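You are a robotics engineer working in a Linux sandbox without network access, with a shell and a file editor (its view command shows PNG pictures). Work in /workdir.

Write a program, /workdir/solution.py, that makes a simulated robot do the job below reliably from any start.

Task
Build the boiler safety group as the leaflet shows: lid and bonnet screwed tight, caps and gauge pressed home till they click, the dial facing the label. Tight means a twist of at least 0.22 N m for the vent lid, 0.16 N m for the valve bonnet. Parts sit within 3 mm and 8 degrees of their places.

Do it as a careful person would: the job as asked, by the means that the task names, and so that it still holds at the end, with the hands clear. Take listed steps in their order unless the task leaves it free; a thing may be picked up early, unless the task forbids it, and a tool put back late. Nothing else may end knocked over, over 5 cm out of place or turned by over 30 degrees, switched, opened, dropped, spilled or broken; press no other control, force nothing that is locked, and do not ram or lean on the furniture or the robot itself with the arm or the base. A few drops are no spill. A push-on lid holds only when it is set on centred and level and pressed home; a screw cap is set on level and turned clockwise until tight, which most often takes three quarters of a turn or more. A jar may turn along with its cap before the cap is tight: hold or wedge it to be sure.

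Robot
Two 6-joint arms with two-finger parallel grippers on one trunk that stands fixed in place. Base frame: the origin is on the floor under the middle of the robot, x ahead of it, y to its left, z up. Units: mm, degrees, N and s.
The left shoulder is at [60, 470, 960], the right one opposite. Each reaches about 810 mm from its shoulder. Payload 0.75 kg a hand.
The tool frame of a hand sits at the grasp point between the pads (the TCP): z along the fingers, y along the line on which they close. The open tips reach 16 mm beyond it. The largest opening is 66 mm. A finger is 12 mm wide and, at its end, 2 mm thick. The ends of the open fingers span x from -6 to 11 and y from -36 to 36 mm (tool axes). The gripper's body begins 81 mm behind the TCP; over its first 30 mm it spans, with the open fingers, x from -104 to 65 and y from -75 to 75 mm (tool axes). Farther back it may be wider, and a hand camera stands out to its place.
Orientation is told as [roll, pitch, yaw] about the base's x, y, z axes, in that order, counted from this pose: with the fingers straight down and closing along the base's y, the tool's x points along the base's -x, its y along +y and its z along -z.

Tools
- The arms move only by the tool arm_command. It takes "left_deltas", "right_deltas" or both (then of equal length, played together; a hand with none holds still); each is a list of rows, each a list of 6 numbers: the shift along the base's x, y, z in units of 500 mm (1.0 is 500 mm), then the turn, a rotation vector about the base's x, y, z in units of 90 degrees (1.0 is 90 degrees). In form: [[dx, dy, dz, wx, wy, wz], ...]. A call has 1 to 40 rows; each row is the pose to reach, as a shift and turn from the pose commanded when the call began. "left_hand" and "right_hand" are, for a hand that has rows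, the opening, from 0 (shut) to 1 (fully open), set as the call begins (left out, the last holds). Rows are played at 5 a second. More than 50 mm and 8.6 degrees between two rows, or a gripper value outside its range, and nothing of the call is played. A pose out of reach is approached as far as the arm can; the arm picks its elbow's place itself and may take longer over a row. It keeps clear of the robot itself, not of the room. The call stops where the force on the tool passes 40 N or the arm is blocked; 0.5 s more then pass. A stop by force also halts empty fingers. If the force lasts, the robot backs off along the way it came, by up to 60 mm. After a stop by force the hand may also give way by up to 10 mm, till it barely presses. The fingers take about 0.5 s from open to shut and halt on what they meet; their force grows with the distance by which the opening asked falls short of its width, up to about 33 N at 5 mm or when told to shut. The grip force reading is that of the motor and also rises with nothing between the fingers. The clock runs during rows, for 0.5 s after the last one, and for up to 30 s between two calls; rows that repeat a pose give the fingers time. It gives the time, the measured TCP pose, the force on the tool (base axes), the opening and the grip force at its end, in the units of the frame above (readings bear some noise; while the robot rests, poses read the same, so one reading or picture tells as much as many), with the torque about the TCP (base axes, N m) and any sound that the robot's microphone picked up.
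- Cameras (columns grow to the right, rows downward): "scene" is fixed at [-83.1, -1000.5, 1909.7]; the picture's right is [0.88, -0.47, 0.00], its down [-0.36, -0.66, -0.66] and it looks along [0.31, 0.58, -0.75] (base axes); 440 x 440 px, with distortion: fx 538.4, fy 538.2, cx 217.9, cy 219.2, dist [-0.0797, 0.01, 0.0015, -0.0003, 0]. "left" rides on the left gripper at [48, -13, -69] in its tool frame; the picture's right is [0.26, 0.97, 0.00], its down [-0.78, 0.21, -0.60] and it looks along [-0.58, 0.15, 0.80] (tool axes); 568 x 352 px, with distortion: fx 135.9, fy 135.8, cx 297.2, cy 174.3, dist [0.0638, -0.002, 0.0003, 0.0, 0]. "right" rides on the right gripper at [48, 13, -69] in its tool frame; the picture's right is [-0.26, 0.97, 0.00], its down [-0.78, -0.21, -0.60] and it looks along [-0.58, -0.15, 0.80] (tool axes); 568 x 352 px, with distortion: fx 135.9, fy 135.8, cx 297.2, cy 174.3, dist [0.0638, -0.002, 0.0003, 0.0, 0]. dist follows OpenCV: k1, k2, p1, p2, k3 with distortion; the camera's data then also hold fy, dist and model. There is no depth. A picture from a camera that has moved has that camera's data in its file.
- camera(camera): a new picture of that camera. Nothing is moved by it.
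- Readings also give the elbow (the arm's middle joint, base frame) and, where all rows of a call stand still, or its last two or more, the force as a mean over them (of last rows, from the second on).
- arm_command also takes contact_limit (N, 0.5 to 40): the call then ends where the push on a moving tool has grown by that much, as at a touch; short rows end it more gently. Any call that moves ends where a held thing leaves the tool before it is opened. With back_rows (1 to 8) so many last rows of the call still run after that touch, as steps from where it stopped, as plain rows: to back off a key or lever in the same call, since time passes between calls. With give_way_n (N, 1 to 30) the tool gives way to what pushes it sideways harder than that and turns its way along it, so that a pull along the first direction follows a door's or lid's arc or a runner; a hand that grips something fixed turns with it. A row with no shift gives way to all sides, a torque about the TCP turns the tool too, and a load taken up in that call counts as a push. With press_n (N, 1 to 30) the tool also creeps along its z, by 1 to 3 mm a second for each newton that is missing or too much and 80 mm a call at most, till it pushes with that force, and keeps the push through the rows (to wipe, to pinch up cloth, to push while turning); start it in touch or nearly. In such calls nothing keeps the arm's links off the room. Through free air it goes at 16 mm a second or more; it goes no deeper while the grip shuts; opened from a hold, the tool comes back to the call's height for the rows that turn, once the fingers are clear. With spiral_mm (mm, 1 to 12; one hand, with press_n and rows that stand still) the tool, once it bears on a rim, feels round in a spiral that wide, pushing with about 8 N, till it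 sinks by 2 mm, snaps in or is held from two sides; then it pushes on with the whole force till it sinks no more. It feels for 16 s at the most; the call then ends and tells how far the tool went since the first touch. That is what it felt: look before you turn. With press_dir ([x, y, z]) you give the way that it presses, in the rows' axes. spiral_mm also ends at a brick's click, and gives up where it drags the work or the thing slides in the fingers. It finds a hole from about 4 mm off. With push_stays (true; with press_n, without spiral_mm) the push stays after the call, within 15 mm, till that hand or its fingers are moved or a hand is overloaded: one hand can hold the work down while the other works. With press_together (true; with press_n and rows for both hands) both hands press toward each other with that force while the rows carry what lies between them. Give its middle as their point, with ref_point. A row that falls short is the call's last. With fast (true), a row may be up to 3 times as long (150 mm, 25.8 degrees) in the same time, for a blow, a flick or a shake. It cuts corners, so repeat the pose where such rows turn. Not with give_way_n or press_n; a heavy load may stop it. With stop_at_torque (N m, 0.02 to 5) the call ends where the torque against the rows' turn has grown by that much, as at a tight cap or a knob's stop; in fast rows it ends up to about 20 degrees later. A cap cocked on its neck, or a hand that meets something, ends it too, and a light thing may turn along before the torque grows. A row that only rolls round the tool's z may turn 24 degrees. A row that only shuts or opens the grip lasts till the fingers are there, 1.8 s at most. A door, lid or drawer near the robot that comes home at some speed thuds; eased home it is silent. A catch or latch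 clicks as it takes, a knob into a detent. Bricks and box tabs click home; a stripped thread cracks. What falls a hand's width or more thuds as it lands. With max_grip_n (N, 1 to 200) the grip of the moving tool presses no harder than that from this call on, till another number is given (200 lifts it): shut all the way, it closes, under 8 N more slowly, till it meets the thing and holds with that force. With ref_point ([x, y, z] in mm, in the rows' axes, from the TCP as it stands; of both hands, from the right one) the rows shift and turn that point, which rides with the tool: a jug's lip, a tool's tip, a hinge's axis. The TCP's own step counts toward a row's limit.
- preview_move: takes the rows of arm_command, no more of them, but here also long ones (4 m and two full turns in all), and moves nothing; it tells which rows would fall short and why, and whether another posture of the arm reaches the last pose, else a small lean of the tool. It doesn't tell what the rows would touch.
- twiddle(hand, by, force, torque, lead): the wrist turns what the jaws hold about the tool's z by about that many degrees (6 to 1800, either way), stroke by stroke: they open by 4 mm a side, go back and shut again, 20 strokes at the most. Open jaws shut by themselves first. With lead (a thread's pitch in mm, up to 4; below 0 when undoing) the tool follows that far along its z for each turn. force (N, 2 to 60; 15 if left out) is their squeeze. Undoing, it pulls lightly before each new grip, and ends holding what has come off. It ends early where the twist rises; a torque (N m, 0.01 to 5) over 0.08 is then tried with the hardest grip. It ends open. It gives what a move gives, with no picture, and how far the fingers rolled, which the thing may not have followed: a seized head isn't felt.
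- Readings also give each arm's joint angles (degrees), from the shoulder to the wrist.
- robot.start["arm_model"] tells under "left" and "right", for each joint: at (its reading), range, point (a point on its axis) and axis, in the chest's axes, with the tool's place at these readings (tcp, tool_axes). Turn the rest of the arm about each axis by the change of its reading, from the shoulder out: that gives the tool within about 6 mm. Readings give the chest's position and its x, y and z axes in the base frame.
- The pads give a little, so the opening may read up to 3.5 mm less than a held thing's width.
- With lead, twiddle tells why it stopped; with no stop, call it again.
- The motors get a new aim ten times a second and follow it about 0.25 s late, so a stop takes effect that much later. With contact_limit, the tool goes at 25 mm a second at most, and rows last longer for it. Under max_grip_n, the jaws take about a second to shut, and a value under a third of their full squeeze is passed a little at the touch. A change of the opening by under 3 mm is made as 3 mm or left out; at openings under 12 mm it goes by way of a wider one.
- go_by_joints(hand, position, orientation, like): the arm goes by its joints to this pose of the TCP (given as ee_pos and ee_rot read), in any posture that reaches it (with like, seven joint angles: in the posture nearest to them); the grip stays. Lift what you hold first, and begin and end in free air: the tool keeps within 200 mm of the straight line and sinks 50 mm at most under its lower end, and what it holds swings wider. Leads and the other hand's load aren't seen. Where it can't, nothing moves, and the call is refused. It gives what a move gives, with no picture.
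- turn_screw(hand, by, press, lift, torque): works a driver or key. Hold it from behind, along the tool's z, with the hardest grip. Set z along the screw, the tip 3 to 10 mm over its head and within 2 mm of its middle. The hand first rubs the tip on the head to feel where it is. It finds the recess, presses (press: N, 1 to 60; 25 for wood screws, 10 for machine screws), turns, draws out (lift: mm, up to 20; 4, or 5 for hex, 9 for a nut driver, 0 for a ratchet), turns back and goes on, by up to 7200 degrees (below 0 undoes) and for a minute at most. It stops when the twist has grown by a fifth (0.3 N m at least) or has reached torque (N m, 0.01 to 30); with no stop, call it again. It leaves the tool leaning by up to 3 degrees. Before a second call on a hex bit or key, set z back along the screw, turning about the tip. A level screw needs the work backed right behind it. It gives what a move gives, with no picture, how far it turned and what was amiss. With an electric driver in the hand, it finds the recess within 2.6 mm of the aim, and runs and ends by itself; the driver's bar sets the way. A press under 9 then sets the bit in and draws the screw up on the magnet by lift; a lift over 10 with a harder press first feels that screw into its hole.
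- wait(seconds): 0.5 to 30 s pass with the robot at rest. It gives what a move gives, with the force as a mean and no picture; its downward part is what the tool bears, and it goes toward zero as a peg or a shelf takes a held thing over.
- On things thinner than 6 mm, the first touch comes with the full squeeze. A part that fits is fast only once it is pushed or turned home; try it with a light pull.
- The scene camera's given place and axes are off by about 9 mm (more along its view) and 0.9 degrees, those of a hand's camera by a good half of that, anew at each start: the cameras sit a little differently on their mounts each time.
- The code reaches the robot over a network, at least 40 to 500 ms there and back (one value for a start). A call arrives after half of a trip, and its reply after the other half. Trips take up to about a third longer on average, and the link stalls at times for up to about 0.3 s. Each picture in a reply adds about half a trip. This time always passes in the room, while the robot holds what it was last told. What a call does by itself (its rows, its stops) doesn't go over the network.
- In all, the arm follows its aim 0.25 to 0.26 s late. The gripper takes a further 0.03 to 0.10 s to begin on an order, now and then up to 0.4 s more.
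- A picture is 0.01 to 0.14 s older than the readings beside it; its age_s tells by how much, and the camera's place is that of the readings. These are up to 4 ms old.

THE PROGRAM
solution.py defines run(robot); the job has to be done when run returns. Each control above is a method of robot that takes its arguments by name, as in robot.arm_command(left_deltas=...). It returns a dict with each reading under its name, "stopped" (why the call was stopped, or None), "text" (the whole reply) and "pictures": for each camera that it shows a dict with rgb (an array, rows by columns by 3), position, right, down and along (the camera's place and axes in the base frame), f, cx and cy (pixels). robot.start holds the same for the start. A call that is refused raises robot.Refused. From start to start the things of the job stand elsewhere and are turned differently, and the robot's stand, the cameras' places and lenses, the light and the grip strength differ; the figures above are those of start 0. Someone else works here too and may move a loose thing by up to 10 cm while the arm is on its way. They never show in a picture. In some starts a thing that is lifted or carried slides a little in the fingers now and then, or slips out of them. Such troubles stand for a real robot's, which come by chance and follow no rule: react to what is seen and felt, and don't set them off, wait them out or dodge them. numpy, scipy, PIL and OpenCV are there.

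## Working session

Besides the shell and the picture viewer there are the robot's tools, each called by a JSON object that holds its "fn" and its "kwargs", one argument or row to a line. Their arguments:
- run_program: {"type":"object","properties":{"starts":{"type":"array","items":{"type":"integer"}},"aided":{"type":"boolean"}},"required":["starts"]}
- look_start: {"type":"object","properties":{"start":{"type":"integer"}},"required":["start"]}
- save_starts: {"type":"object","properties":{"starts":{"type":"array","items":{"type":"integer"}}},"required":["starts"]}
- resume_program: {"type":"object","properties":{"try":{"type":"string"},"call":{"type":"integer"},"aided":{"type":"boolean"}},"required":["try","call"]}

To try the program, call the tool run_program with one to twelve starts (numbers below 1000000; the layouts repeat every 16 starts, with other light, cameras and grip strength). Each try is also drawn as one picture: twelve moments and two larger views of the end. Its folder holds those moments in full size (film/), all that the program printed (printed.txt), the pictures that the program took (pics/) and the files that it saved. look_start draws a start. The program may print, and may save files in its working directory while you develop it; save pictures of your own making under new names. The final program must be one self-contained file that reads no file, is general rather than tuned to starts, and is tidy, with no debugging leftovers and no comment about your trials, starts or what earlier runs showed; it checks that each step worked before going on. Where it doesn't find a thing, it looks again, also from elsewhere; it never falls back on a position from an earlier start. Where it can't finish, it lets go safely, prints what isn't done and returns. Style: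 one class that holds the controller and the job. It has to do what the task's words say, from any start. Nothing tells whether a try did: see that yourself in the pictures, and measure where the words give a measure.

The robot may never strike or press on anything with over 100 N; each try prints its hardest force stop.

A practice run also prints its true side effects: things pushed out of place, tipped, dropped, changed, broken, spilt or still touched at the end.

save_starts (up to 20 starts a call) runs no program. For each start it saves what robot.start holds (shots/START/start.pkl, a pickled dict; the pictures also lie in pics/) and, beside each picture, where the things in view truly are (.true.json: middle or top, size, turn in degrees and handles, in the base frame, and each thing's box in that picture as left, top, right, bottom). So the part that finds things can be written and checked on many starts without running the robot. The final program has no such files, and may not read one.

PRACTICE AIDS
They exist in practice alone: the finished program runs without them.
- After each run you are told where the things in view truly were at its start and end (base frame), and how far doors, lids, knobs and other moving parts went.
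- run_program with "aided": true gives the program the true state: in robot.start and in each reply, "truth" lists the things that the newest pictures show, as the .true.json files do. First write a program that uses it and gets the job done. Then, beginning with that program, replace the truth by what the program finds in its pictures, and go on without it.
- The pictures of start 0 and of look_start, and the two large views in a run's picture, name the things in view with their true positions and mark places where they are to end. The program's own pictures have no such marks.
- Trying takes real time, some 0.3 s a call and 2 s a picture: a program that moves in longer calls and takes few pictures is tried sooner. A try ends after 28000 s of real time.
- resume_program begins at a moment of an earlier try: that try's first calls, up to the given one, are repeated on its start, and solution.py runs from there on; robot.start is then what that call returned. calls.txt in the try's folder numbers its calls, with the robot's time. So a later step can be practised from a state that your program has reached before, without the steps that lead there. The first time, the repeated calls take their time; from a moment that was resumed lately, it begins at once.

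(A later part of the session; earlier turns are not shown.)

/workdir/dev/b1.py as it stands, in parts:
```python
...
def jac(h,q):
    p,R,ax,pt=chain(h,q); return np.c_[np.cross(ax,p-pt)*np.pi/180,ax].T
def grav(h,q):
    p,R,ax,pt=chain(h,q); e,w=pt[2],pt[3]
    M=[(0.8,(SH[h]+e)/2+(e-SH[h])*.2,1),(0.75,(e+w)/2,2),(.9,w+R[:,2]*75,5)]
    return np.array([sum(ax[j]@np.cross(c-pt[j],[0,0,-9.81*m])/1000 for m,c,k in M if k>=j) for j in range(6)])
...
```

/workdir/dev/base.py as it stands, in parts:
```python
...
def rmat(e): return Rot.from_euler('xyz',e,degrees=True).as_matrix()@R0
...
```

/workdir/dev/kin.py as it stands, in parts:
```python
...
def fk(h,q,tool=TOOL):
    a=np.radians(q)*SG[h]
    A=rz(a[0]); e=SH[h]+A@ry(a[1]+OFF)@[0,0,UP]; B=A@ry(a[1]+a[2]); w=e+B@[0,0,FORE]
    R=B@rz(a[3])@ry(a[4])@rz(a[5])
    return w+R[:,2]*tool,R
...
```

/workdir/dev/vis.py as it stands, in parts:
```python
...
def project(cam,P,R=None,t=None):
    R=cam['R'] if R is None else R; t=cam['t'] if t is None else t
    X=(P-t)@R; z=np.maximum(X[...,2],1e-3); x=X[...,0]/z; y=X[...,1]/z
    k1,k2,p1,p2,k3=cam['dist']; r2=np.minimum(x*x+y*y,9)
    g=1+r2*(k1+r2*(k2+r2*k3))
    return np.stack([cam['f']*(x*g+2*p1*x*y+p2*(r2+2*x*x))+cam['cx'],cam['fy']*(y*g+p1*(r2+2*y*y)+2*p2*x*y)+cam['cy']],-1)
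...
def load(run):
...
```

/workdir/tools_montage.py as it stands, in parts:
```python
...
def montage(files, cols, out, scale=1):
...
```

{"fn": "run_program", "kwargs": {
  "starts": [3],
  "aided": true
}}

```text
start 3: the program ran to its end; ended at 200 s after 117 calls; force stops 1, the hardest at 40 N; side effects: none; picture: runs/007_start3/film.png
truly, at the start (base frame, mm): float middle [498.0, 466.0, 744.0], turned -93.0 degrees; fibre washer middle [383.0, 360.0, 741.0], turned -90.0 degrees; valve spindle middle [344.0, -176.0, 762.0], turned -107.0 degrees; spring middle [348.0, -13.0, 749.0], turned -90.0 degrees; spring collar middle [313.0, -115.0, 736.0], turned 55.0 degrees; vent lid middle [578.0, 158.0, 748.0], turned 161.0 degrees; vent cap middle [494.0, 268.0, 739.0], turned 46.0 degrees; valve bonnet middle [558.0, 54.0, 750.0], turned 93.0 degrees; valve cap middle [444.0, -173.0, 741.0], turned -72.0 degrees; pressure gauge middle [565.0, 411.0, 744.0], turned 113.0 degrees; safety group stand middle [423.0, 70.0, 782.0], turned -90.0 degrees; safety group kit board middle [453.0, 70.0, 735.0], turned -90.0 degrees; leaflet middle [730.0, 132.0, 853.0], turned -89.0 degrees
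truly, at the end (base frame, mm): float middle [498.0, 466.0, 744.0], turned -93.0 degrees; fibre washer middle [383.0, 360.0, 741.0], turned -90.0 degrees; valve spindle middle [344.0, -176.0, 762.0], turned -107.0 degrees; spring middle [348.0, -13.0, 749.0], turned -90.0 degrees; spring collar middle [313.0, -115.0, 736.0], turned 55.0 degrees; vent lid middle [578.0, 158.0, 748.0], turned 161.0 degrees; vent cap middle [494.0, 268.0, 739.0], turned 46.0 degrees; valve bonnet middle [558.0, 54.0, 750.0], turned 93.0 degrees; valve cap middle [444.0, -173.0, 741.0], turned -72.0 degrees; pressure gauge middle [565.0, 411.0, 744.0], turned 113.0 degrees; safety group stand middle [423.0, 70.0, 782.0], turned -90.0 degrees; safety group kit board middle [453.0, 70.0, 735.0], turned -90.0 degrees; leaflet middle [730.0, 132.0, 853.0], turned -89.0 degrees
clock: 145.2
left_ee_pos: [300.5, 449.0, 1053.2]
left_ee_rot: [-0.4, 0.2, 0.0]
left_force: [-0.2, -0.1, -0.1]
left_wrist_torque: [0.0, -0.03, -0.01]
left_gripper_width: 66.1
left_finger_force: 0.1
left_joint angles: [4.7, -22.2, 0.0, 113.5, 0.4, 88.8, 4.7]
left_elbow: [2.0, 475.0, 1260.1]
right_ee_p
clock: 197.8
left_ee_pos: [396.2, 112.9, 996.7]
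left_ee_rot: [-1.1, -40.0, -89.5]
left_force: [-1.9, 1.3, 1.1]
left_wrist_torque: [0.07, 0.03, -0.05]
left_gripper_width: 66.1
left_finger_force: 0.0
left_joint angles: [34.0, 12.4, 0.0, 95.1, 40.8, 55.7, -74.5]
left_elbow: [162.0, 401.0, 1239.8]
right
clock: 199.2
left_ee_pos: [396.3, 112.7, 996.9]
left_ee_rot: [-1.1, -40.0, -89.5]
left_force: [-1.9, 1.1, 1.6]
left_wrist_torque: [0.02, 0.05, -0.04]
left_gripper_width: 66.1
left_finger_force: 0.1
left_joint angles: [34.0, 12.5, 0.0, 95.1, 40.8, 55.7, -74.5]
left_elbow: [162.0, 401.0, 1239.8]
right
```

```bash
cd /workdir/dev; cat > b7.py <<'E'
from b1 import *
out=pickle.load(open('../runs/007_start3/out.pkl','rb')); prev=None; L=[];Sg=[];Gv=[];Q=[]
for tag,h,qc,q,F,t in out:
    if tag=='fast':
        dq=qc-prev if prev is not None else None; prev=qc; qf=q
    if tag=='w1' and dq is not None: L.append(qc-q);Sg.append(np.sign(dq));Gv.append(grav(h,q));Q.append(q); qw=q; 
    if tag=='w2' and dq is not None: print('creep',qw-qf,q-qw)
L,Sg,Gv,Q=map(np.array,(L,Sg,Gv,Q))
# unknown start offset (6) + band (6) + sag (4)
A=[]
for q,s,g in zip(Q,Sg,Gv): A.append(np.c_[np.linalg.inv(jac('right',q)),np.diag(s),np.diag(g)[:,1:5]])
A=np.array(A); x=np.linalg.lstsq(A.reshape(-1,16),L.ravel(),rcond=None)[0]; print(x[:6],x[6:12],x[12:].round(3)); r=L-A@x; print(r.std(0)); print(np.c_[r,Sg][:12])
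d0=x[:6]
for tag,h,qc,q,F,t in out:
    if tag in('above','press','back'):
        p,R=fk(h,q); pc,Rc=fk(h,qc); lag=qc-q-np.linalg.inv(jac(h,q))@d0; J=jac(h,q); tau=J[:3].T@F[:3]*180/np.pi/1000+J[3:].T@F[3:]
        if tag!='back': print(tag[0],pc[2].round(),p.round(1),lag,F.round(1),tau.round(1))
E
python b7.py | sed 's/  */ /g'; grep -n -i "stop\|reach" ../runs/007_start3/calls.txt | head; python - <<'E'
import pickle
st,log=pickle.load(open('/workdir/runs/007_start3/log.pkl','rb'))
for n,k,c,r in log:
    if r.get('stopped') or 'reach' in r['text']: print(r['clock'],r['stopped'],r['text'][-300:])
E
```

```text
creep [ 0.01 0. 0.01 0.28 -0.06 -0.11] [-0.01 0.05 -0.12 -0.04 0.05 0.06]
creep [-0.05 -0.05 0.16 -0.13 -0.22 0.02] [-0. -0.06 0.05 0.01 0.01 -0.01]
creep [-0.05 -0.07 -0.07 -0.06 0.05 -0.1 ] [-0.02 0.03 -0.16 0.02 0.13 -0.04]
creep [-0.11 -0.1 0.29 0.17 -0.25 -0.2 ] [-0.01 -0.04 0.08 -0.01 -0.04 0.01]
creep [-0.04 0.04 -0.06 -0.1 0.05 0.02] [ 0.01 -0. -0.01 -0.08 -0.07 0.15]
creep [-0.02 0.02 -0.07 0.06 -0.03 -0.03] [ 0.01 0.04 -0.11 -0. 0.07 0.01]
creep [-0. 0.22 -0.42 0.45 0.21 -0.08] [ 0.01 0.04 -0.1 0. 0.06 0. ]
[ 4.41 1.26 3.01 -0.12 -0.25 -0.33] [0.18 0.48 0.31 0.18 0.24 0.17] [-0.07 0.06 2.18 -1.38]
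[0.23 0.28 0.24 0.35 0.39 0.47]
[[ 0.41 -0.63 0.43 -0.04 -0.58 -0.13 -1. -1. 1. -1. -1. 1. ]
 [-0.16 0.27 -0.17 0.37 0.08 -0.79 -1. -1. 1. -1. -1. 1. ]
 [ 0.02 -0.14 0.19 0.52 -0.46 -0.22 -1. 1. -1. 1. -1. -1. ]
 [ 0.32 -0.02 -0.14 -0.62 -0.06 0.55 -1. -1. 1. -1. -1. 1. ]
 [-0.19 0.24 -0.47 -0.05 0.44 -0.54 1. 1. -1. -1. 1. 1. ]
 [-0.02 -0.29 -0.22 0.15 0.49 -0.07 1. -1. 1. -1. -1. 1. ]
 [ 0.04 -0.16 0.09 0.17 -0.32 -0.45 -1. -1. 1. -1. 1. 1. ]
 [-0.12 0.28 0.02 -0.16 -0.11 0.1 -1. -1. 1. 1. -1. -1. ]
 [ 0.47 0.31 0.15 -0.43 0.03 0.34 1. -1. -1. -1. 1. 1. ]
 [-0.12 -0.04 -0.01 -0.1 0.16 -0.46 -1. 1. -1. -1. -1. 1. ]
 [-0.23 0.17 0.03 0.29 -0.28 -0.5 -1. 1. -1. 1. 1. -1. ]
 [-0.39 0.34 -0.26 0.67 0.38 -1.35 -1. -1. 1. -1. -1. -1. ]]
a 761.0 [ 361.1 -361.8 764.7] [ 0.15 1.2 0. 0.28 -0.56 -0.33] [ 1. 0.2 0.6 -0.1 0.1 0. ] [-0. -0.3 -0.5 -0.1 -0.1 -0. ]
p 756.0 [ 360.7 -361.9 758.7] [ 0.14 1.07 -0.11 0.29 -0.32 -0.34] [ 1.1 -0.1 1.4 -0. 0.1 0.1] [-0.1 -0.5 -0.5 -0.1 -0.1 -0.1]
p 752.0 [ 360.7 -361.8 755.3] [ 0.13 1.18 -0.12 0.3 -0.42 -0.37] [ 1.1 -0.1 1.4 -0. 0.1 0. ] [-0.1 -0.5 -0.6 -0. -0.1 -0. ]
p 748.0 [ 360.1 -361.9 750.7] [ 0.07 1.1 -0.17 0.43 -0.42 -0.64] [-0.3 -0.8 0.8 -0. 0.1 0. ] [-0.2 -0.1 0.2 -0.1 0.2 -0. ]
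p 744.0 [ 359.9 -361.9 746.9] [ 0.06 1.16 -0.23 0.44 -0.42 -0.66] [-0.1 -0.6 2.2 -0.1 0.1 0. ] [-0.1 -0.5 -0.1 -0.1 0.2 -0. ]
p 740.0 [ 359.4 -362.1 742.9] [ 0.06 1.22 -0.37 0.45 -0.34 -0.67] [-0.3 -0.6 1.6 -0.1 0.1 0. ] [-0.1 -0.3 0.1 -0.1 0.2 -0. ]
p 736.0 [ 358.9 -362.5 738.5] [ 0.12 1.18 -0.44 0.39 -0.32 -0.56] [-0.6 -0.6 1.4 -0.1 0.1 0. ] [-0.1 -0.2 0.3 -0.1 0.3 -0. ]
p 732.0 [ 359.1 -362.5 736.5] [ 0.13 1.53 -0.44 0.39 -0.67 -0.55] [-1.9 -1.5 10.5 -0. 0.2 0. ] [-0.2 -2.6 -0.1 -0.1 0.6 -0. ]
p 728.0 [ 359.3 -362.6 736.3] [ 0.14 2.26 -0.56 0.47 -1.18 -0.61] [-8.8 -3.5 27.6 -0.1 0.4 0. ] [-0.1 -6.2 1.2 -0.1 2.3 -0. ]
a 758.0 [ 491.7 -361.8 761.1] [-0.08 0.78 -0.1 -1. -0.47 0.42] [ 0.5 -0.1 1.7 -0.1 -0.1 -0.1] [-0.2 -0.9 -0.7 -0. 0.4 0. ]
p 753.0 [ 489. -359.9 753.9] [-0.08 0.71 -0.27 -0.09 0.35 0.22] [-0.1 -0.5 1.5 0. 0.1 0.1] [-0.1 -0.5 -0.1 -0. 0. -0. ]
p 749.0 [ 488.5 -360.5 749.8] [-0.05 0.75 -0.35 -0.48 0.36 0.62] [-0.6 -0.2 2.1 0.1 0.1 0. ] [-0. -0.7 -0.1 0. 0. 0. ]
p 745.0 [ 487.3 -360.8 744.7] [-0.09 0.68 -0.46 -0.7 0.34 0.76] [-1.7 -0.2 2.9 0. 0.1 -0. ] [ 0.1 -0.8 0.1 0. -0. 0. ]
p 741.0 [ 486.7 -361.2 740.5] [-0.03 0.7 -0.64 0.15 0.3 0.05] [-1.1 -0.5 2.4 0. 0.1 0. ] [-0.1 -0.7 0.1 0. 0. 0. ]
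p 737.0 [ 487. -361.4 738.7] [ 0.03 1.08 -0.74 -0.14 0.43 0.33] [-6.6 -1.6 8.2 0. 0.2 -0. ] [ 0. -1.9 1.3 0.1 -0.2 0. ]
p 733.0 [ 488.2 -361.2 738.6] [ 0.02 1.64 -0.85 -0.41 0.41 0.59] [-14.7 -2.9 20.6 -0. 0.4 -0. ] [ 0.3 -5.5 2.2 0.2 -0.1 0. ]
p 729.0 [ 489.4 -361. 738.8] [ 0.07 2.27 -1.01 -0.34 0.47 0.41] [-1. 0.2 0. 0. -0.1 -0. ] [ 0.2 0.1 0.3 0. -0.1 0. ]
a 759.0 [ 495.7 -365. 772.8] [ 0.55 2.14 0.25 2.27 -2.44 -2.49] [ 0.4 -0.1 1.1 0. 0.1 0.1] [-0. -0.5 -0.4 0. 0.1 -0. ]
p 754.0 [ 495.3 -365.2 766.8] [ 0.55 2.05 0.16 2.37 -2.32 -2.71] [0.3 0.4 2.2 0.1 0.1 0.1] [ 0.2 -1. -0.6 0.1 0.2 -0. ]
p 750.0 [ 495. -365.4 763.4] [ 0.62 2.18 0.02 2.33 -2.4 -2.51] [ 0.5 -0.1 2.5 0. 0. 0.1] [-0. -1.2 -0.8 0.1 0.1 -0. ]
p 746.0 [ 494. -365.3 759.2] [ 0.56 2.26 -0.12 2.91 -2.33 -3.19] [-0.7 -0.4 1.2 0.1 0.1 0.1] [-0. -0.3 0.1 -0.1 0.2 -0. ]
p 742.0 [ 493.4 -365.2 754.6] [ 0.5 2.25 -0.24 3.02 -2.2 -3.46] [-1.5 0.7 1.4 0. 0. 0.1] [ 0.6 -0.3 0.3 -0.1 0.4 -0. ]
p 738.0 [ 492.6 -365.3 749.6] [ 0.55 2.15 -0.39 2.71 -2.21 -3.06] [-1.5 -0.3 2.2 0.1 0.1 0.1] [ 0.1 -0.6 0.2 -0.1 0.3 -0. ]
p 734.0 [ 492.3 -365.6 745.4] [ 0.56 2.17 -0.44 3.07 -2.15 -3.37] [-1.9 0. 1.7 0.1 0.1 0.1] [ 0.3 -0.3 0.5 -0.1 0.4 -0.1]
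p 730.0 [ 491.2 -365.8 740.5] [ 0.59 2.12 -0.61 3.08 -2.14 -3.29] [-2. -0.7 2.7 0. 0. 0.1] [ 0. -0.7 0.3 -0.1 0.3 -0.1]
p 726.0 [ 492.4 -365.8 738.7] [ 0.6 2.4 -0.6 3.34 -2.12 -3.53] [-5.4 -1.4 6.6 0. 0.1 0.1] [ 0. -1.6 1. -0.2 0.6 -0. ]
p 722.0 [ 493.3 -366. 738.6] [ 0.68 3. -0.86 3.16 -2.17 -3.58] [-11.6 -3.4 15.9 -0.1 0.2 0. ] [-0.2 -4.2 1.8 -0.3 1. -0. ]
p 718.0 [ 494.4 -366.2 738.5] [ 0.77 3.56 -0.97 3.66 -2.3 -4.12] [-17.5 -4.8 26.5 -0.1 0.3 0. ] [-0.2 -7.5 2.2 -0.3 1.8 0.1]
145.2 stopped in row 2 (right hand): the force on the tool passed its limit at 40 N (the readings are from after the stop); the commanded pose is now the measured one st position: [0.0, -0.0, 960.0]
chest axes: [[1.0, 0.0001, 0.0], [-0.0001, 1.0, 0.0], [0.0, 0.0, 1.0]]
stops so far: 1, the hardest at 40 N
stopped in row 2 (right hand): the force on the tool passed its limit at 40 N (the readings are from after the stop); the commanded pose is now the measured one
197.8 None the arm can: row 9 (row 9: joint 6 at its end (1 is at the shoulder); short by 2.0 mm and 10.0 degrees)
right joints allow a turn about the tool's z of: [350.0, 0.0]
chest position: [0.1, 0.1, 960.0]
chest axes: [[1.0, 0.0, 0.0], [0.0, 1.0, 0.0], [0.0, 0.0, 1.0]]
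stops so far: 1, the hardest at 40 N
199.2 None  the arm can: row 1 (row 1: joint 6 at its end (1 is at the shoulder); short by 1.0 mm and 7.0 degrees)
right joints allow a turn about the tool's z of: [350.0, 0.0]
chest position: [0.1, 0.1, 960.0]
chest axes: [[1.0, 0.0, 0.0], [0.0, 1.0, 0.0], [0.0, 0.0, 1.0]]
stops so far: 1, the hardest at 40 N
```

```bash
cd /workdir/dev; cat > b8.py <<'E'
from b1 import *
out=pickle.load(open('../runs/007_start3/out.pkl','rb')); prev=None; L=[];Sg=[];Gv=[];Q=[];Fs=[];DQ=[]
for tag,h,qc,q,F,t in out:
    if tag=='fast':
        dq=qc-prev if prev is not None else None; prev=qc; qf=q
    if tag=='w1' and dq is not None: L.append(qc-q);Sg.append(np.sign(dq));Gv.append(grav(h,q));Q.append(q);Fs.append(F);DQ.append(dq)
L,Sg,Gv,Q=map(np.array,(L,Sg,Gv,Q))
for l,s,g,q,F,dq in zip(L,Sg,Gv,Q,Fs,DQ):
    J=jac('right',q); tau=J[:3].T@F[:3]*180/np.pi/1000+J[3:].T@F[3:]
    print(q.round().astype(int),dq.round().astype(int),l,(J@(l-s*[.2,.5,.3,.15,.25,.2])).round(1),tau.round(1))
E
python b8.py | sed 's/  */ /g'
```

```text
[ 14 20 92 9 59 -36] [-25 -8 9 -4 -3 18] [ 0.35 -1.17 -0.36 -0.75 -0.4 0.74] [ 3.4 3.6 8.9 -0.1 -1.5 0.2] [-0.3 0.4 -1. -0. -0.8 0. ]
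[ -7 -2 119 -8 54 37] [-21 -21 26 -16 -4 73] [ 0.07 -0.19 -0.7 0.13 0.21 0.17] [ 4.3 1.8 2.9 0.2 -0.2 0.1] [ 0.2 0.3 -0.8 0.1 -0.6 0. ]
[-15 11 110 53 52 -96] [ -8 13 -8 61 -3 -133] [ 0.27 0.05 -0.75 -0.31 -0.9 0.56] [ 3.3 0.8 4.8 -0.6 -0.7 -0.3] [ 0.2 -0.3 0.9 -0.3 0.7 -0. ]
[-20 -5 122 25 45 -52] [ -5 -17 12 -30 -7 46] [ 0.74 -0.6 -0.44 -1.71 -0.61 2.03] [ 4. 0.9 3.9 -1. -0.3 -0.1] [-0.1 0.1 -1.1 0.2 -0.6 0. ]
[-12 32 65 0 80 4] [ 7 39 -59 -23 37 54] [ 0.27 0.75 -2.22 -0.32 1.38 0.26] [ 3.9 -0.8 7.8 -0.3 -0.5 0. ] [-0.3 0.4 1.3 -0.1 0.9 -0. ]
[ 43 14 102 -33 36 53] [ 55 -20 39 -32 -45 48] [ 0.06 -0.75 -0.97 0.39 0.67 -0.07] [ 3.7 1.1 8.8 0.5 -0.4 -0.6] [ 0. 0.3 -1.1 -0.1 -0.6 0. ]
[ 32 -5 122 -40 45 73] [-11 -19 21 -7 9 20] [-0.18 -0.36 -0.57 0.5 0.35 -0.28] [ 2.6 3. 3.4 0.5 -0.2 0.1] [ 0.3 0. -1. -0.1 -0.7 0. ]
[-38 -22 141 38 37 -62] [ -69 -17 19 76 -9 -133] [ 0.84 -0.33 -0.03 -1.26 -1.17 1.87] [ 2.7 -0.1 0.5 -0.5 0.2 -0.4] [-0.2 0.2 -0.6 -0. -0.4 -0.1]
[ 28 -33 139 -6 49 14] [ 65 -10 -3 -44 14 75] [ 0.74 0.48 -0.94 -0.99 0.01 1.12] [ 3.6 2.2 0.3 -0.4 -0.2 -0. ] [-0.2 0.5 0.6 -0.1 -0. 0. ]
[ 10 -3 119 -37 40 63] [-19 30 -20 -30 -9 48] [-0.03 0.67 -1.29 0.03 0.35 0.12] [ 3.3 1.1 4.3 0. -0.3 -0.2] [-0.1 0. 0.8 0.2 0.4 0. ]
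[ -1 13 99 -11 62 58] [-11 16 -20 26 22 -5] [-0.15 0.65 -1.32 0.55 0.51 -0.13] [ 4.5 1.4 3.9 0.4 -0.6 -0.2] [-0.1 0.5 1.6 0.1 0.8 -0. ]
[ -8 -16 134 -17 32 29] [ -7 -30 36 -7 -30 -29] [ 0.06 0.09 -0.69 -0.18 0.21 -0.04] [ 4.2 0.6 2.1 -0. 0. 0. ] [ 0.3 -0.2 -1.4 0.1 -0.6 0.1]
[ 19 -1 122 12 54 -62] [ 27 16 -12 28 21 -90] [ 0.73 0.4 -0.81 -0.81 -0.41 1.05] [ 4.5 1.7 2.7 -0.4 -1.2 -0.3] [ 0.1 0. 0.6 -0.1 0.4 -0. ]
[-32 -18 144 37 36 -67] [-51 -18 23 25 -19 -5] [ 1.03 -0.04 -0.07 -1. -1.66 1.85] [ 4.1 -0.5 -0.5 -0.7 0.1 -0.5] [-0. 0.1 -0.6 0.1 -0.2 -0. ]
[38 14 92 -6 55 18] [ 70 33 -53 -42 21 84] [-0.04 0.61 -1.55 -0.39 0.56 0.52] [ 5.5 0.9 6.5 0.4 -0.8 -0.5] [-0.1 0.9 1.7 0. 0.7 0. ]
[ 15 -18 129 33 46 -59] [-23 -33 39 38 -10 -76] [ 0.43 -0.36 -0.34 -1.09 -0.65 1.36] [ 2.6 1.2 2.1 -0.5 -0.4 -0.4] [-0.1 -0.1 -1.3 0.2 -0.6 -0.1]
[ 2 17 85 1 72 -4] [-13 36 -46 -31 27 55] [ 0.26 0.75 -1.72 -0.71 0.92 0.86] [ 4.1 2. 5.5 -0.5 -0.5 -0.1] [-0.1 0.1 1.5 -0. 1. 0. ]
[ 6 35 66 4 75 -37] [ 4 17 -18 3 3 -34] [ 0.4 0.36 -1.51 -0.72 0.51 0.51] [ 4.6 -0.6 7.6 -0.7 -1.1 -0.3] [ 0.2 -0. 1.5 0. 1.2 0. ]
[ 44 14 97 12 50 -30] [ 37 -22 31 8 -26 8] [ 0.14 -0.75 -0.91 -0.65 0.12 0.86] [ 5.2 1.6 8.6 0.3 -1.1 -0.3] [-0.1 0. -1.3 0. -0.8 -0. ]
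[ 34 -26 140 -48 46 78] [-10 -39 44 -60 -4 108] [-0.13 0.34 -0.23 -0.4 -0.28 0.79] [ 2.8 1.8 -0.3 0. -0. -0.2] [ 0.4 -0.3 -1.2 -0.2 -0.4 0. ]
[ 8 10 99 -5 55 16] [-26 37 -43 44 9 -63] [ 0.11 0.91 -1.71 -0.27 0.8 0.25] [ 5.1 1.9 4.7 -0.2 -0.5 -0. ] [-0.3 0.3 1.2 -0.2 0.6 -0. ]
```

```bash
cd /workdir/dev; cat >> b8.py <<'E'
print('====')
def cols(q,s,g):
    R=fk('right',q)[1]; T=np.eye(6); T[3:,3:]=R
    return np.c_[np.linalg.inv(jac('right',q))@T,np.diag(s),np.diag(g)[:,1:5]]
A=np.array([cols(*a) for a in zip(Q,Sg,Gv)]); x=np.linalg.lstsq(A.reshape(-1,16),L.ravel(),rcond=None)[0]; print(x[:6],x[6:12],x[12:].round(3)); r=L-A@x; print(r.std(0)); 
Rs=np.array([jac('right',q)@e for q,e in zip(Q,r)]); print(Rs.std(0)); print(np.c_[r,Sg,Rs][:21].round(2))
for tag,h,qc,q,F,t in out[:-20]:
    if tag in('press','back'):
        p,R=fk(h,q); lag=qc-q-cols(q,np.zeros(6),grav(h,q))@x; J=jac(h,q); tau=J[:3].T@F[:3]*180/np.pi/1000+J[3:].T@F[3:]
        if p[2]<742: print(tag[0],p.round(1),lag,F.round(1),tau.round(1))
E
python b8.py | sed 's/  */ /g' | sed -n '/====/,$p'
```

```text
====
[ 1.18 0.69 -3.94 0.38 0.86 0.14] [0.08 0.61 0.36 0.14 0.16 0.22] [-0.14 -0.13 -1.26 -0.38]
[0.14 0.16 0.15 0.22 0.19 0.29]
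[0.67 0.57 0.91 0.15 0.16 0.18]
[[ 0.02 -0.38 0.3 0.29 -0.38 -0.5 -1. -1. 1. -1. -1. 1. -0.19 0.92 1.82 0.28 -0.47 0.35]
 [ 0.08 -0. -0.08 0.15 0.01 -0.18 -1. -1. 1. -1. -1. 1. 0.51 0.85 0.34 0.1 -0.06 0.19]
 [-0.19 -0.05 0.07 -0.09 0.24 -0.06 -1. 1. -1. 1. -1. -1. -1.04 -0.95 -0.09 0.03 0.12 0.06]
 [ 0.11 -0.03 -0.17 -0.43 0.08 0.21 -1. -1. 1. -1. -1. 1. 0.29 -0.25 0.73 -0.3 0.04 0.15]
 [-0.03 0.23 -0.3 0.15 0.33 -0.39 1. 1. -1. -1. 1. 1. 0.05 0.23 -0.56 0.18 0.23 0.34]
 [ 0.03 -0.11 -0.01 -0.02 0.16 0.24 1. -1. 1. -1. -1. 1. -0.24 -0.2 0.9 0.1 -0.01 -0.22]
 [ 0.08 -0.07 0.09 0.15 -0.01 -0.07 -1. -1. 1. -1. 1. 1. -0.81 0.43 -0.29 0.07 0.1 0.07]
 [-0.12 0.01 0.09 -0.12 0.02 0.1 -1. -1. 1. 1. -1. -1. -0.85 -0.38 -0.77 0.05 0.15 -0.14]
 [ 0.38 0.15 0.1 -0.34 -0.04 0.14 1. -1. -1. -1. 1. 1. -0.53 0.7 -1.21 -0.33 0.06 0.35]
 [ 0.04 -0.19 0.13 -0.25 0.09 0.18 -1. 1. -1. -1. -1. 1. -0.7 -0.45 0.73 -0.15 -0.08 -0.05]
 [ 0.04 -0.02 0.16 -0.04 -0.11 0.31 -1. 1. -1. 1. 1. -1. -0.42 0.25 -0.64 0.01 -0.02 -0.22]
 [-0.18 0.12 -0.16 0.46 0.05 -0.65 -1. -1. 1. -1. -1. -1. 0.47 -0.37 0.06 0.08 0.09 0.14]
 [ 0.03 -0.26 0.06 0.06 0.08 -0.05 1. 1. -1. 1. 1. -1. -0.49 0.22 1.26 0.09 -0.11 0.06]
 [ 0.03 0.21 0.05 0.01 -0.38 0.13 -1. -1. 1. 1. -1. -1. 0.29 -0.73 -1.05 -0.06 0.04 -0.27]
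 [-0.16 -0.05 0.12 -0.04 -0.31 0.02 1. 1. -1. -1. 1. 1. 1.18 -0.81 0.02 0.14 -0.2 -0.14]
 [-0.19 0.03 -0.11 -0.24 0.27 0.19 -1. -1. 1. 1. -1. -1. 0.17 -1.24 -0.03 -0.15 0.19 -0.12]
 [ 0.05 0.16 -0.2 -0.1 0.21 0.08 -1. 1. -1. -1. 1. 1. 0.2 0.11 -0.29 -0.09 0.17 0. ]
 [-0.05 0.11 0.02 -0.04 0.05 0.01 1. 1. -1. 1. 1. -1. -0.29 -0.63 -1.17 -0.06 0.18 -0.04]
 [-0.21 -0.01 -0.21 0.15 0.07 -0.41 1. -1. 1. 1. -1. 1. 1.68 -0.28 1.42 0.16 -0.16 0.13]
 [ 0.2 0.22 0.22 -0.47 0. 0.68 -1. -1. 1. -1. -1. 1. -0.25 0.05 -1.71 -0.16 -0.01 -0.1 ]
 [ 0.02 0.18 -0.15 -0.12 0.01 0.02 -1. 1. -1. 1. 1. -1. 0.72 -0.08 -0.55 -0.11 0.03 0.03]]
p [ 358.9 -362.5 738.5] [ 0.1 0.58 0.04 0.09 -0.35 -0.12] [-0.6 -0.6 1.4 -0.1 0.1 0. ] [-0.1 -0.2 0.3 -0.1 0.3 -0. ]
p [ 359.1 -362.5 736.5] [ 0.11 0.94 0.05 0.09 -0.7 -0.11] [-1.9 -1.5 10.5 -0. 0.2 0. ] [-0.2 -2.6 -0.1 -0.1 0.6 -0. ]
p [ 359.3 -362.6 736.3] [ 0.12 1.66 -0.07 0.17 -1.22 -0.17] [-8.8 -3.5 27.6 -0.1 0.4 0. ] [-0.1 -6.2 1.2 -0.1 2.3 -0. ]
b [ 359.2 -362.6 736.3] [ 0.11 0.92 -0.01 0.17 -0.54 -0.17] [-6.3 -2.8 20.9 0. 0.2 0. ] [-0.1 -4.9 0.6 -0. 1.5 -0. ]
b [ 358.3 -362.6 736.3] [ 0.12 -0.2 0.13 -0.06 0.16 0.04] [ 0.8 -0.1 -1.4 0. -0.1 0. ] [-0.1 0.2 -0.3 -0.1 -0.3 -0.1]
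b [ 356.7 -363.1 739.5] [ 0.08 -0.71 0.13 0.05 0.22 -0.11] [ 1.8 0.9 -3.1 0. -0.1 -0. ] [ 0.1 0.4 -0.6 0. -0.5 0. ]
p [ 486.7 -361.2 740.5] [ 0.01 0.71 -0.25 -0.21 0.59 0.42] [-1.1 -0.5 2.4 0. 0.1 0. ] [-0.1 -0.7 0.1 0. 0. 0. ]
p [ 487. -361.4 738.7] [ 0.06 1.08 -0.35 -0.46 0.73 0.67] [-6.6 -1.6 8.2 0. 0.2 -0. ] [ 0. -1.9 1.3 0.1 -0.2 0. ]
p [ 488.2 -361.2 738.6] [ 0.06 1.65 -0.46 -0.69 0.72 0.89] [-14.7 -2.9 20.6 -0. 0.4 -0. ] [ 0.3 -5.5 2.2 0.2 -0.1 0. ]
p [ 489.4 -361. 738.8] [ 0.1 2.29 -0.62 -0.57 0.77 0.65] [-1. 0.2 0. 0. -0.1 -0. ] [ 0.2 0.1 0.3 0. -0.1 0. ]
b [ 488.9 -361.1 738.7] [ 0.04 1.59 -0.41 -0.3 0.52 0.33] [ 2.8 0. -2. -0. -0.1 0. ] [-0.3 0.2 -0.8 -0.1 0.3 -0. ]
```

```bash
cd /workdir/dev; cat > b9.py <<'E'
from geo import *
cams=[c for c in load('../runs/007_start3') if c['h']=='left']
ims=[cv2.rotate(cv2.resize((255*(c['rgb'][...,::-1]/255.)**.5).astype(np.uint8),None,fx=1.6,fy=1.6,interpolation=cv2.INTER_CUBIC),cv2.ROTATE_180) for c in cams[:4]]
montage(ims,2,'../v/a.png')
E
python b9.py; ls ../runs/007_start3/film
```

```text
00_0s.png
01_14s.png
02_26s.png
03_44s.png
04_61s.png
05_81s.png
06_92s.png
07_112s.png
08_133s.png
09_157s.png
10_176s.png
11_200s.png
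```

View /workdir/v/a.png

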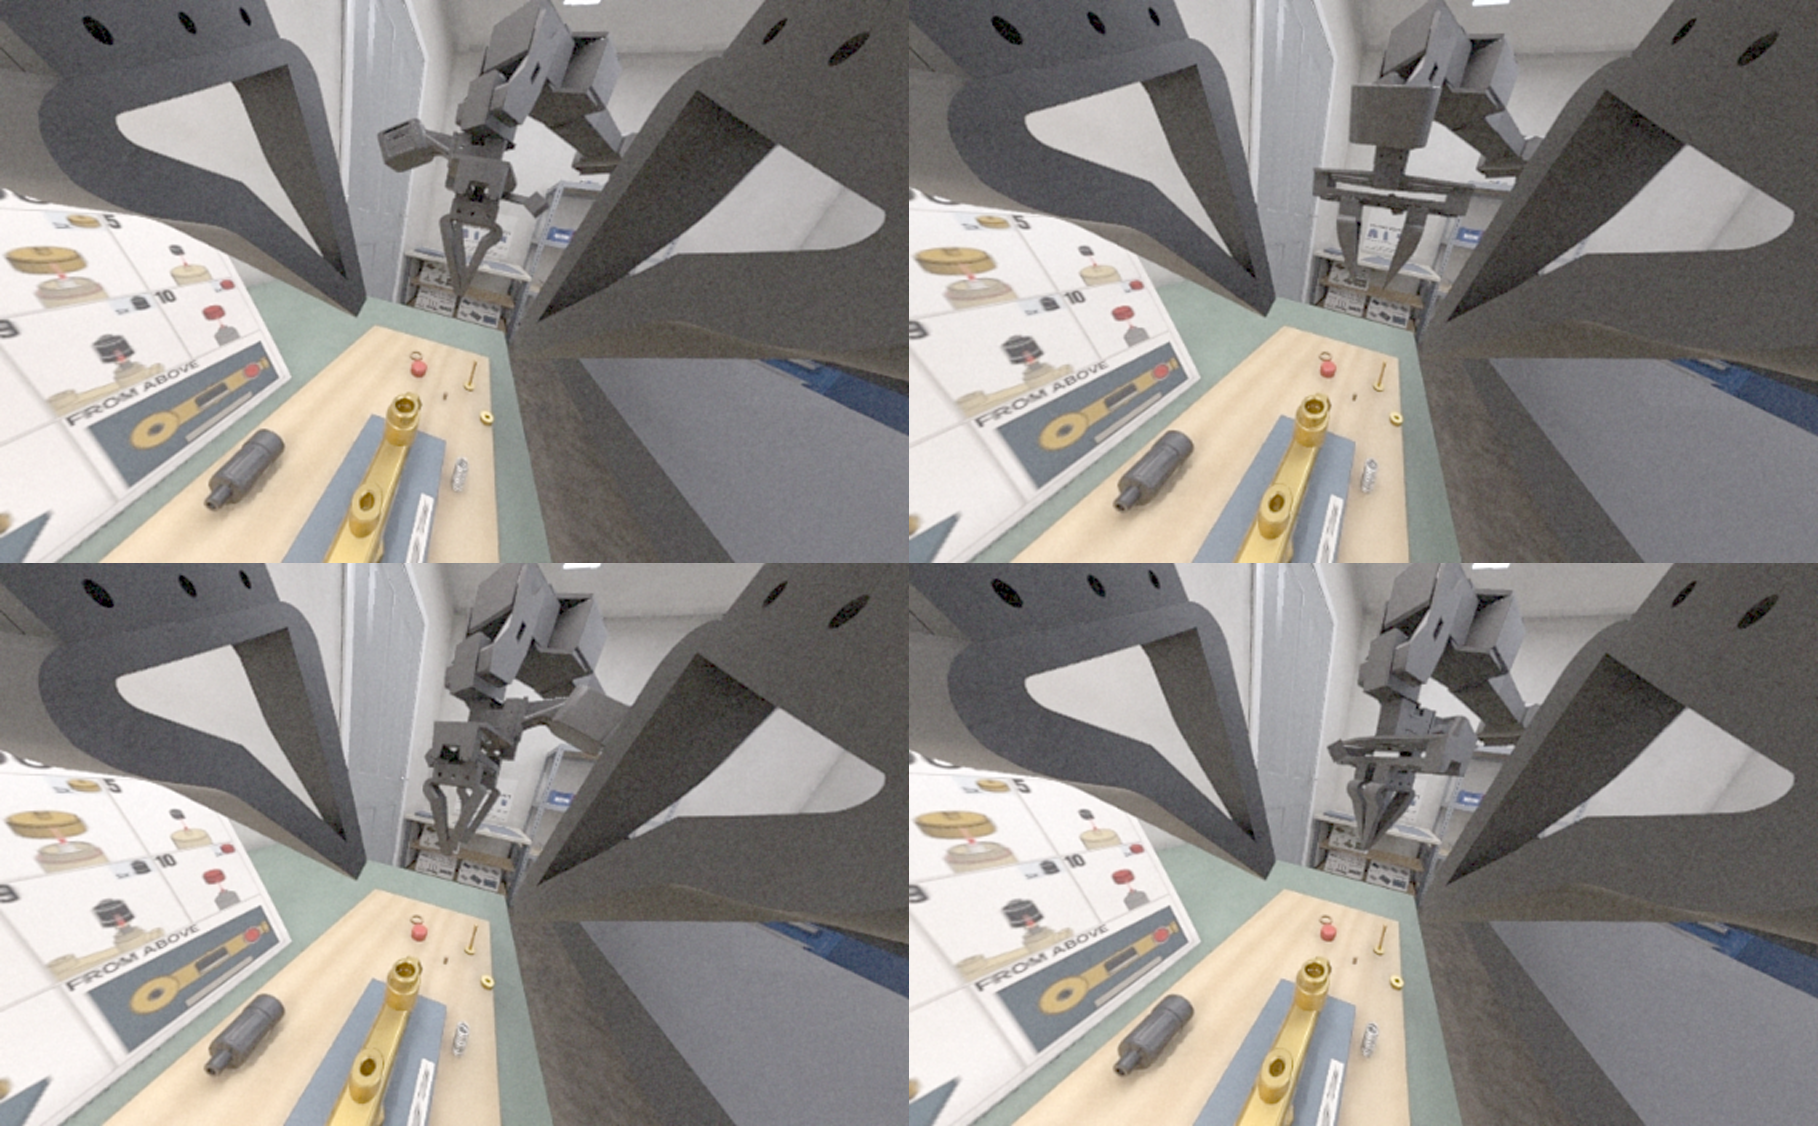

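View /workdir/runs/007_start3/film.png

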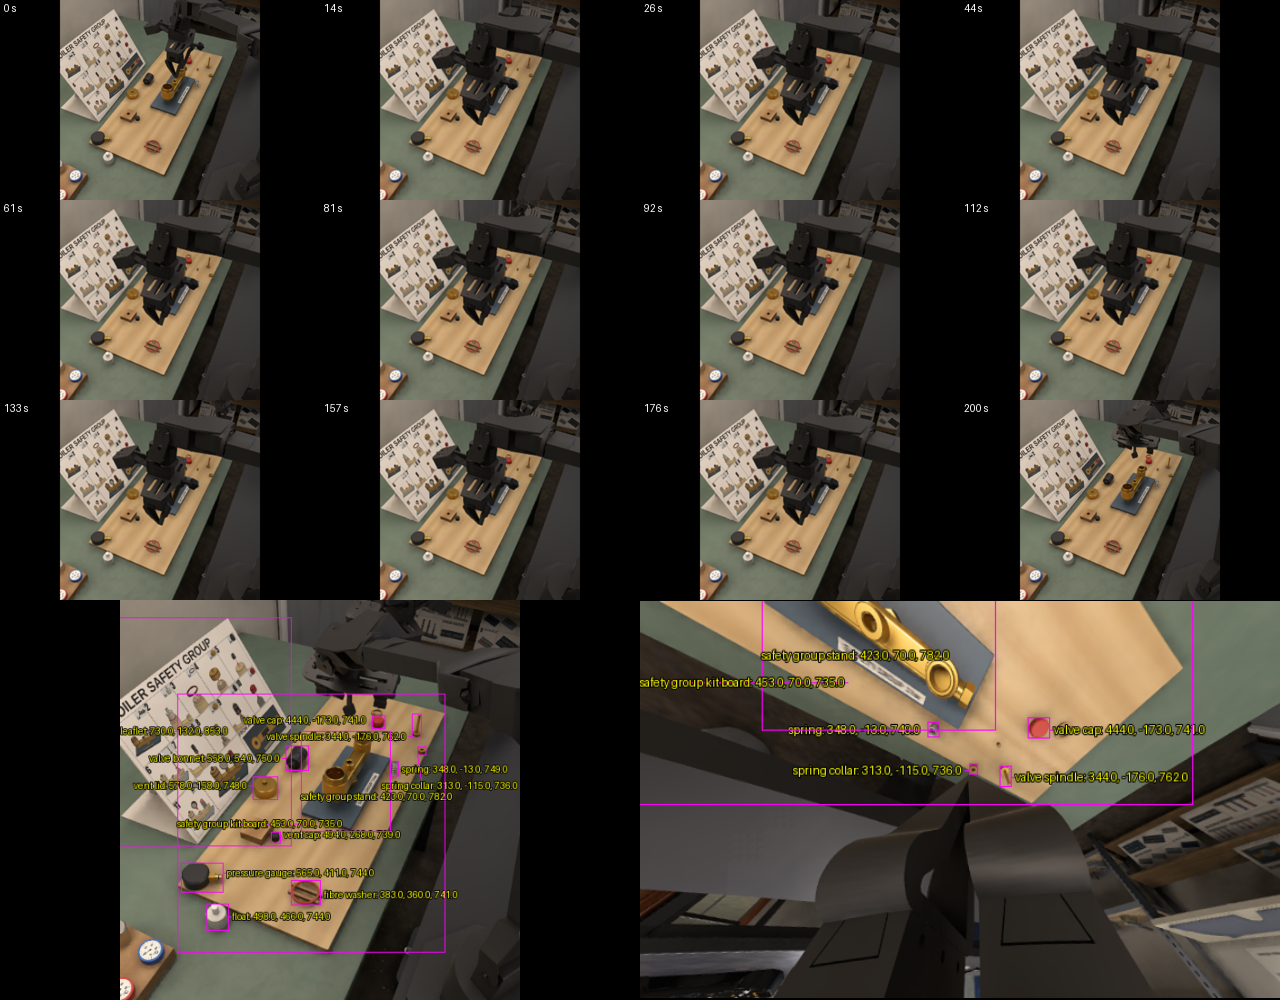

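```bash
cd /workdir/dev; cat > b9.py <<'E'
from geo import *
run='../runs/007_start3'
st,log=pickle.load(open(run+'/log.pkl','rb')); poses=[];last=st
for n,k,cmd,r in log:
    if 'clock' in r: last=r
    if n=='camera' and k['camera']=='left': poses.append((np.array(last['right_ee_pos']),rmat(last['right_ee_rot'])))
cams=[c for c in load(run) if c['h']=='left']; ims=[]
for c,(p,R),ax in zip(cams,poses,(0,1)):
    a=np.arange(-170,170,.4); z=np.arange(-280,60,.4)
    Q=p+a[None,:,None]*R[:,ax]+z[:,None,None]*R[:,2]; U=project(c,Q).astype(np.float32)
    im=cv2.remap((255*(c['rgb'][...,::-1]/255.)**.5).astype(np.uint8),U[...,0],U[...,1],cv2.INTER_CUBIC)
    for x in range(-160,161,20):
        cv2.putText(im,str(x),(int((x+170)/.4)-12,12),0,.4,(0,0,255),1)
        for y in range(-260,41,20): cv2.circle(im,(int((x+170)/.4),int((y+280)/.4)),1,(0,255,255),-1); cv2.putText(im,str(y),(0,int((y+280)/.4)+4),0,.4,(0,0,255),1)
    ims.append(im); print((c['t']-p)@R)
montage(ims,2,'../v/a.png')
E
python b9.py
```

```text
[ 11.28 256.43 -51.32]
[-256.52   15.86  -49.49]
```

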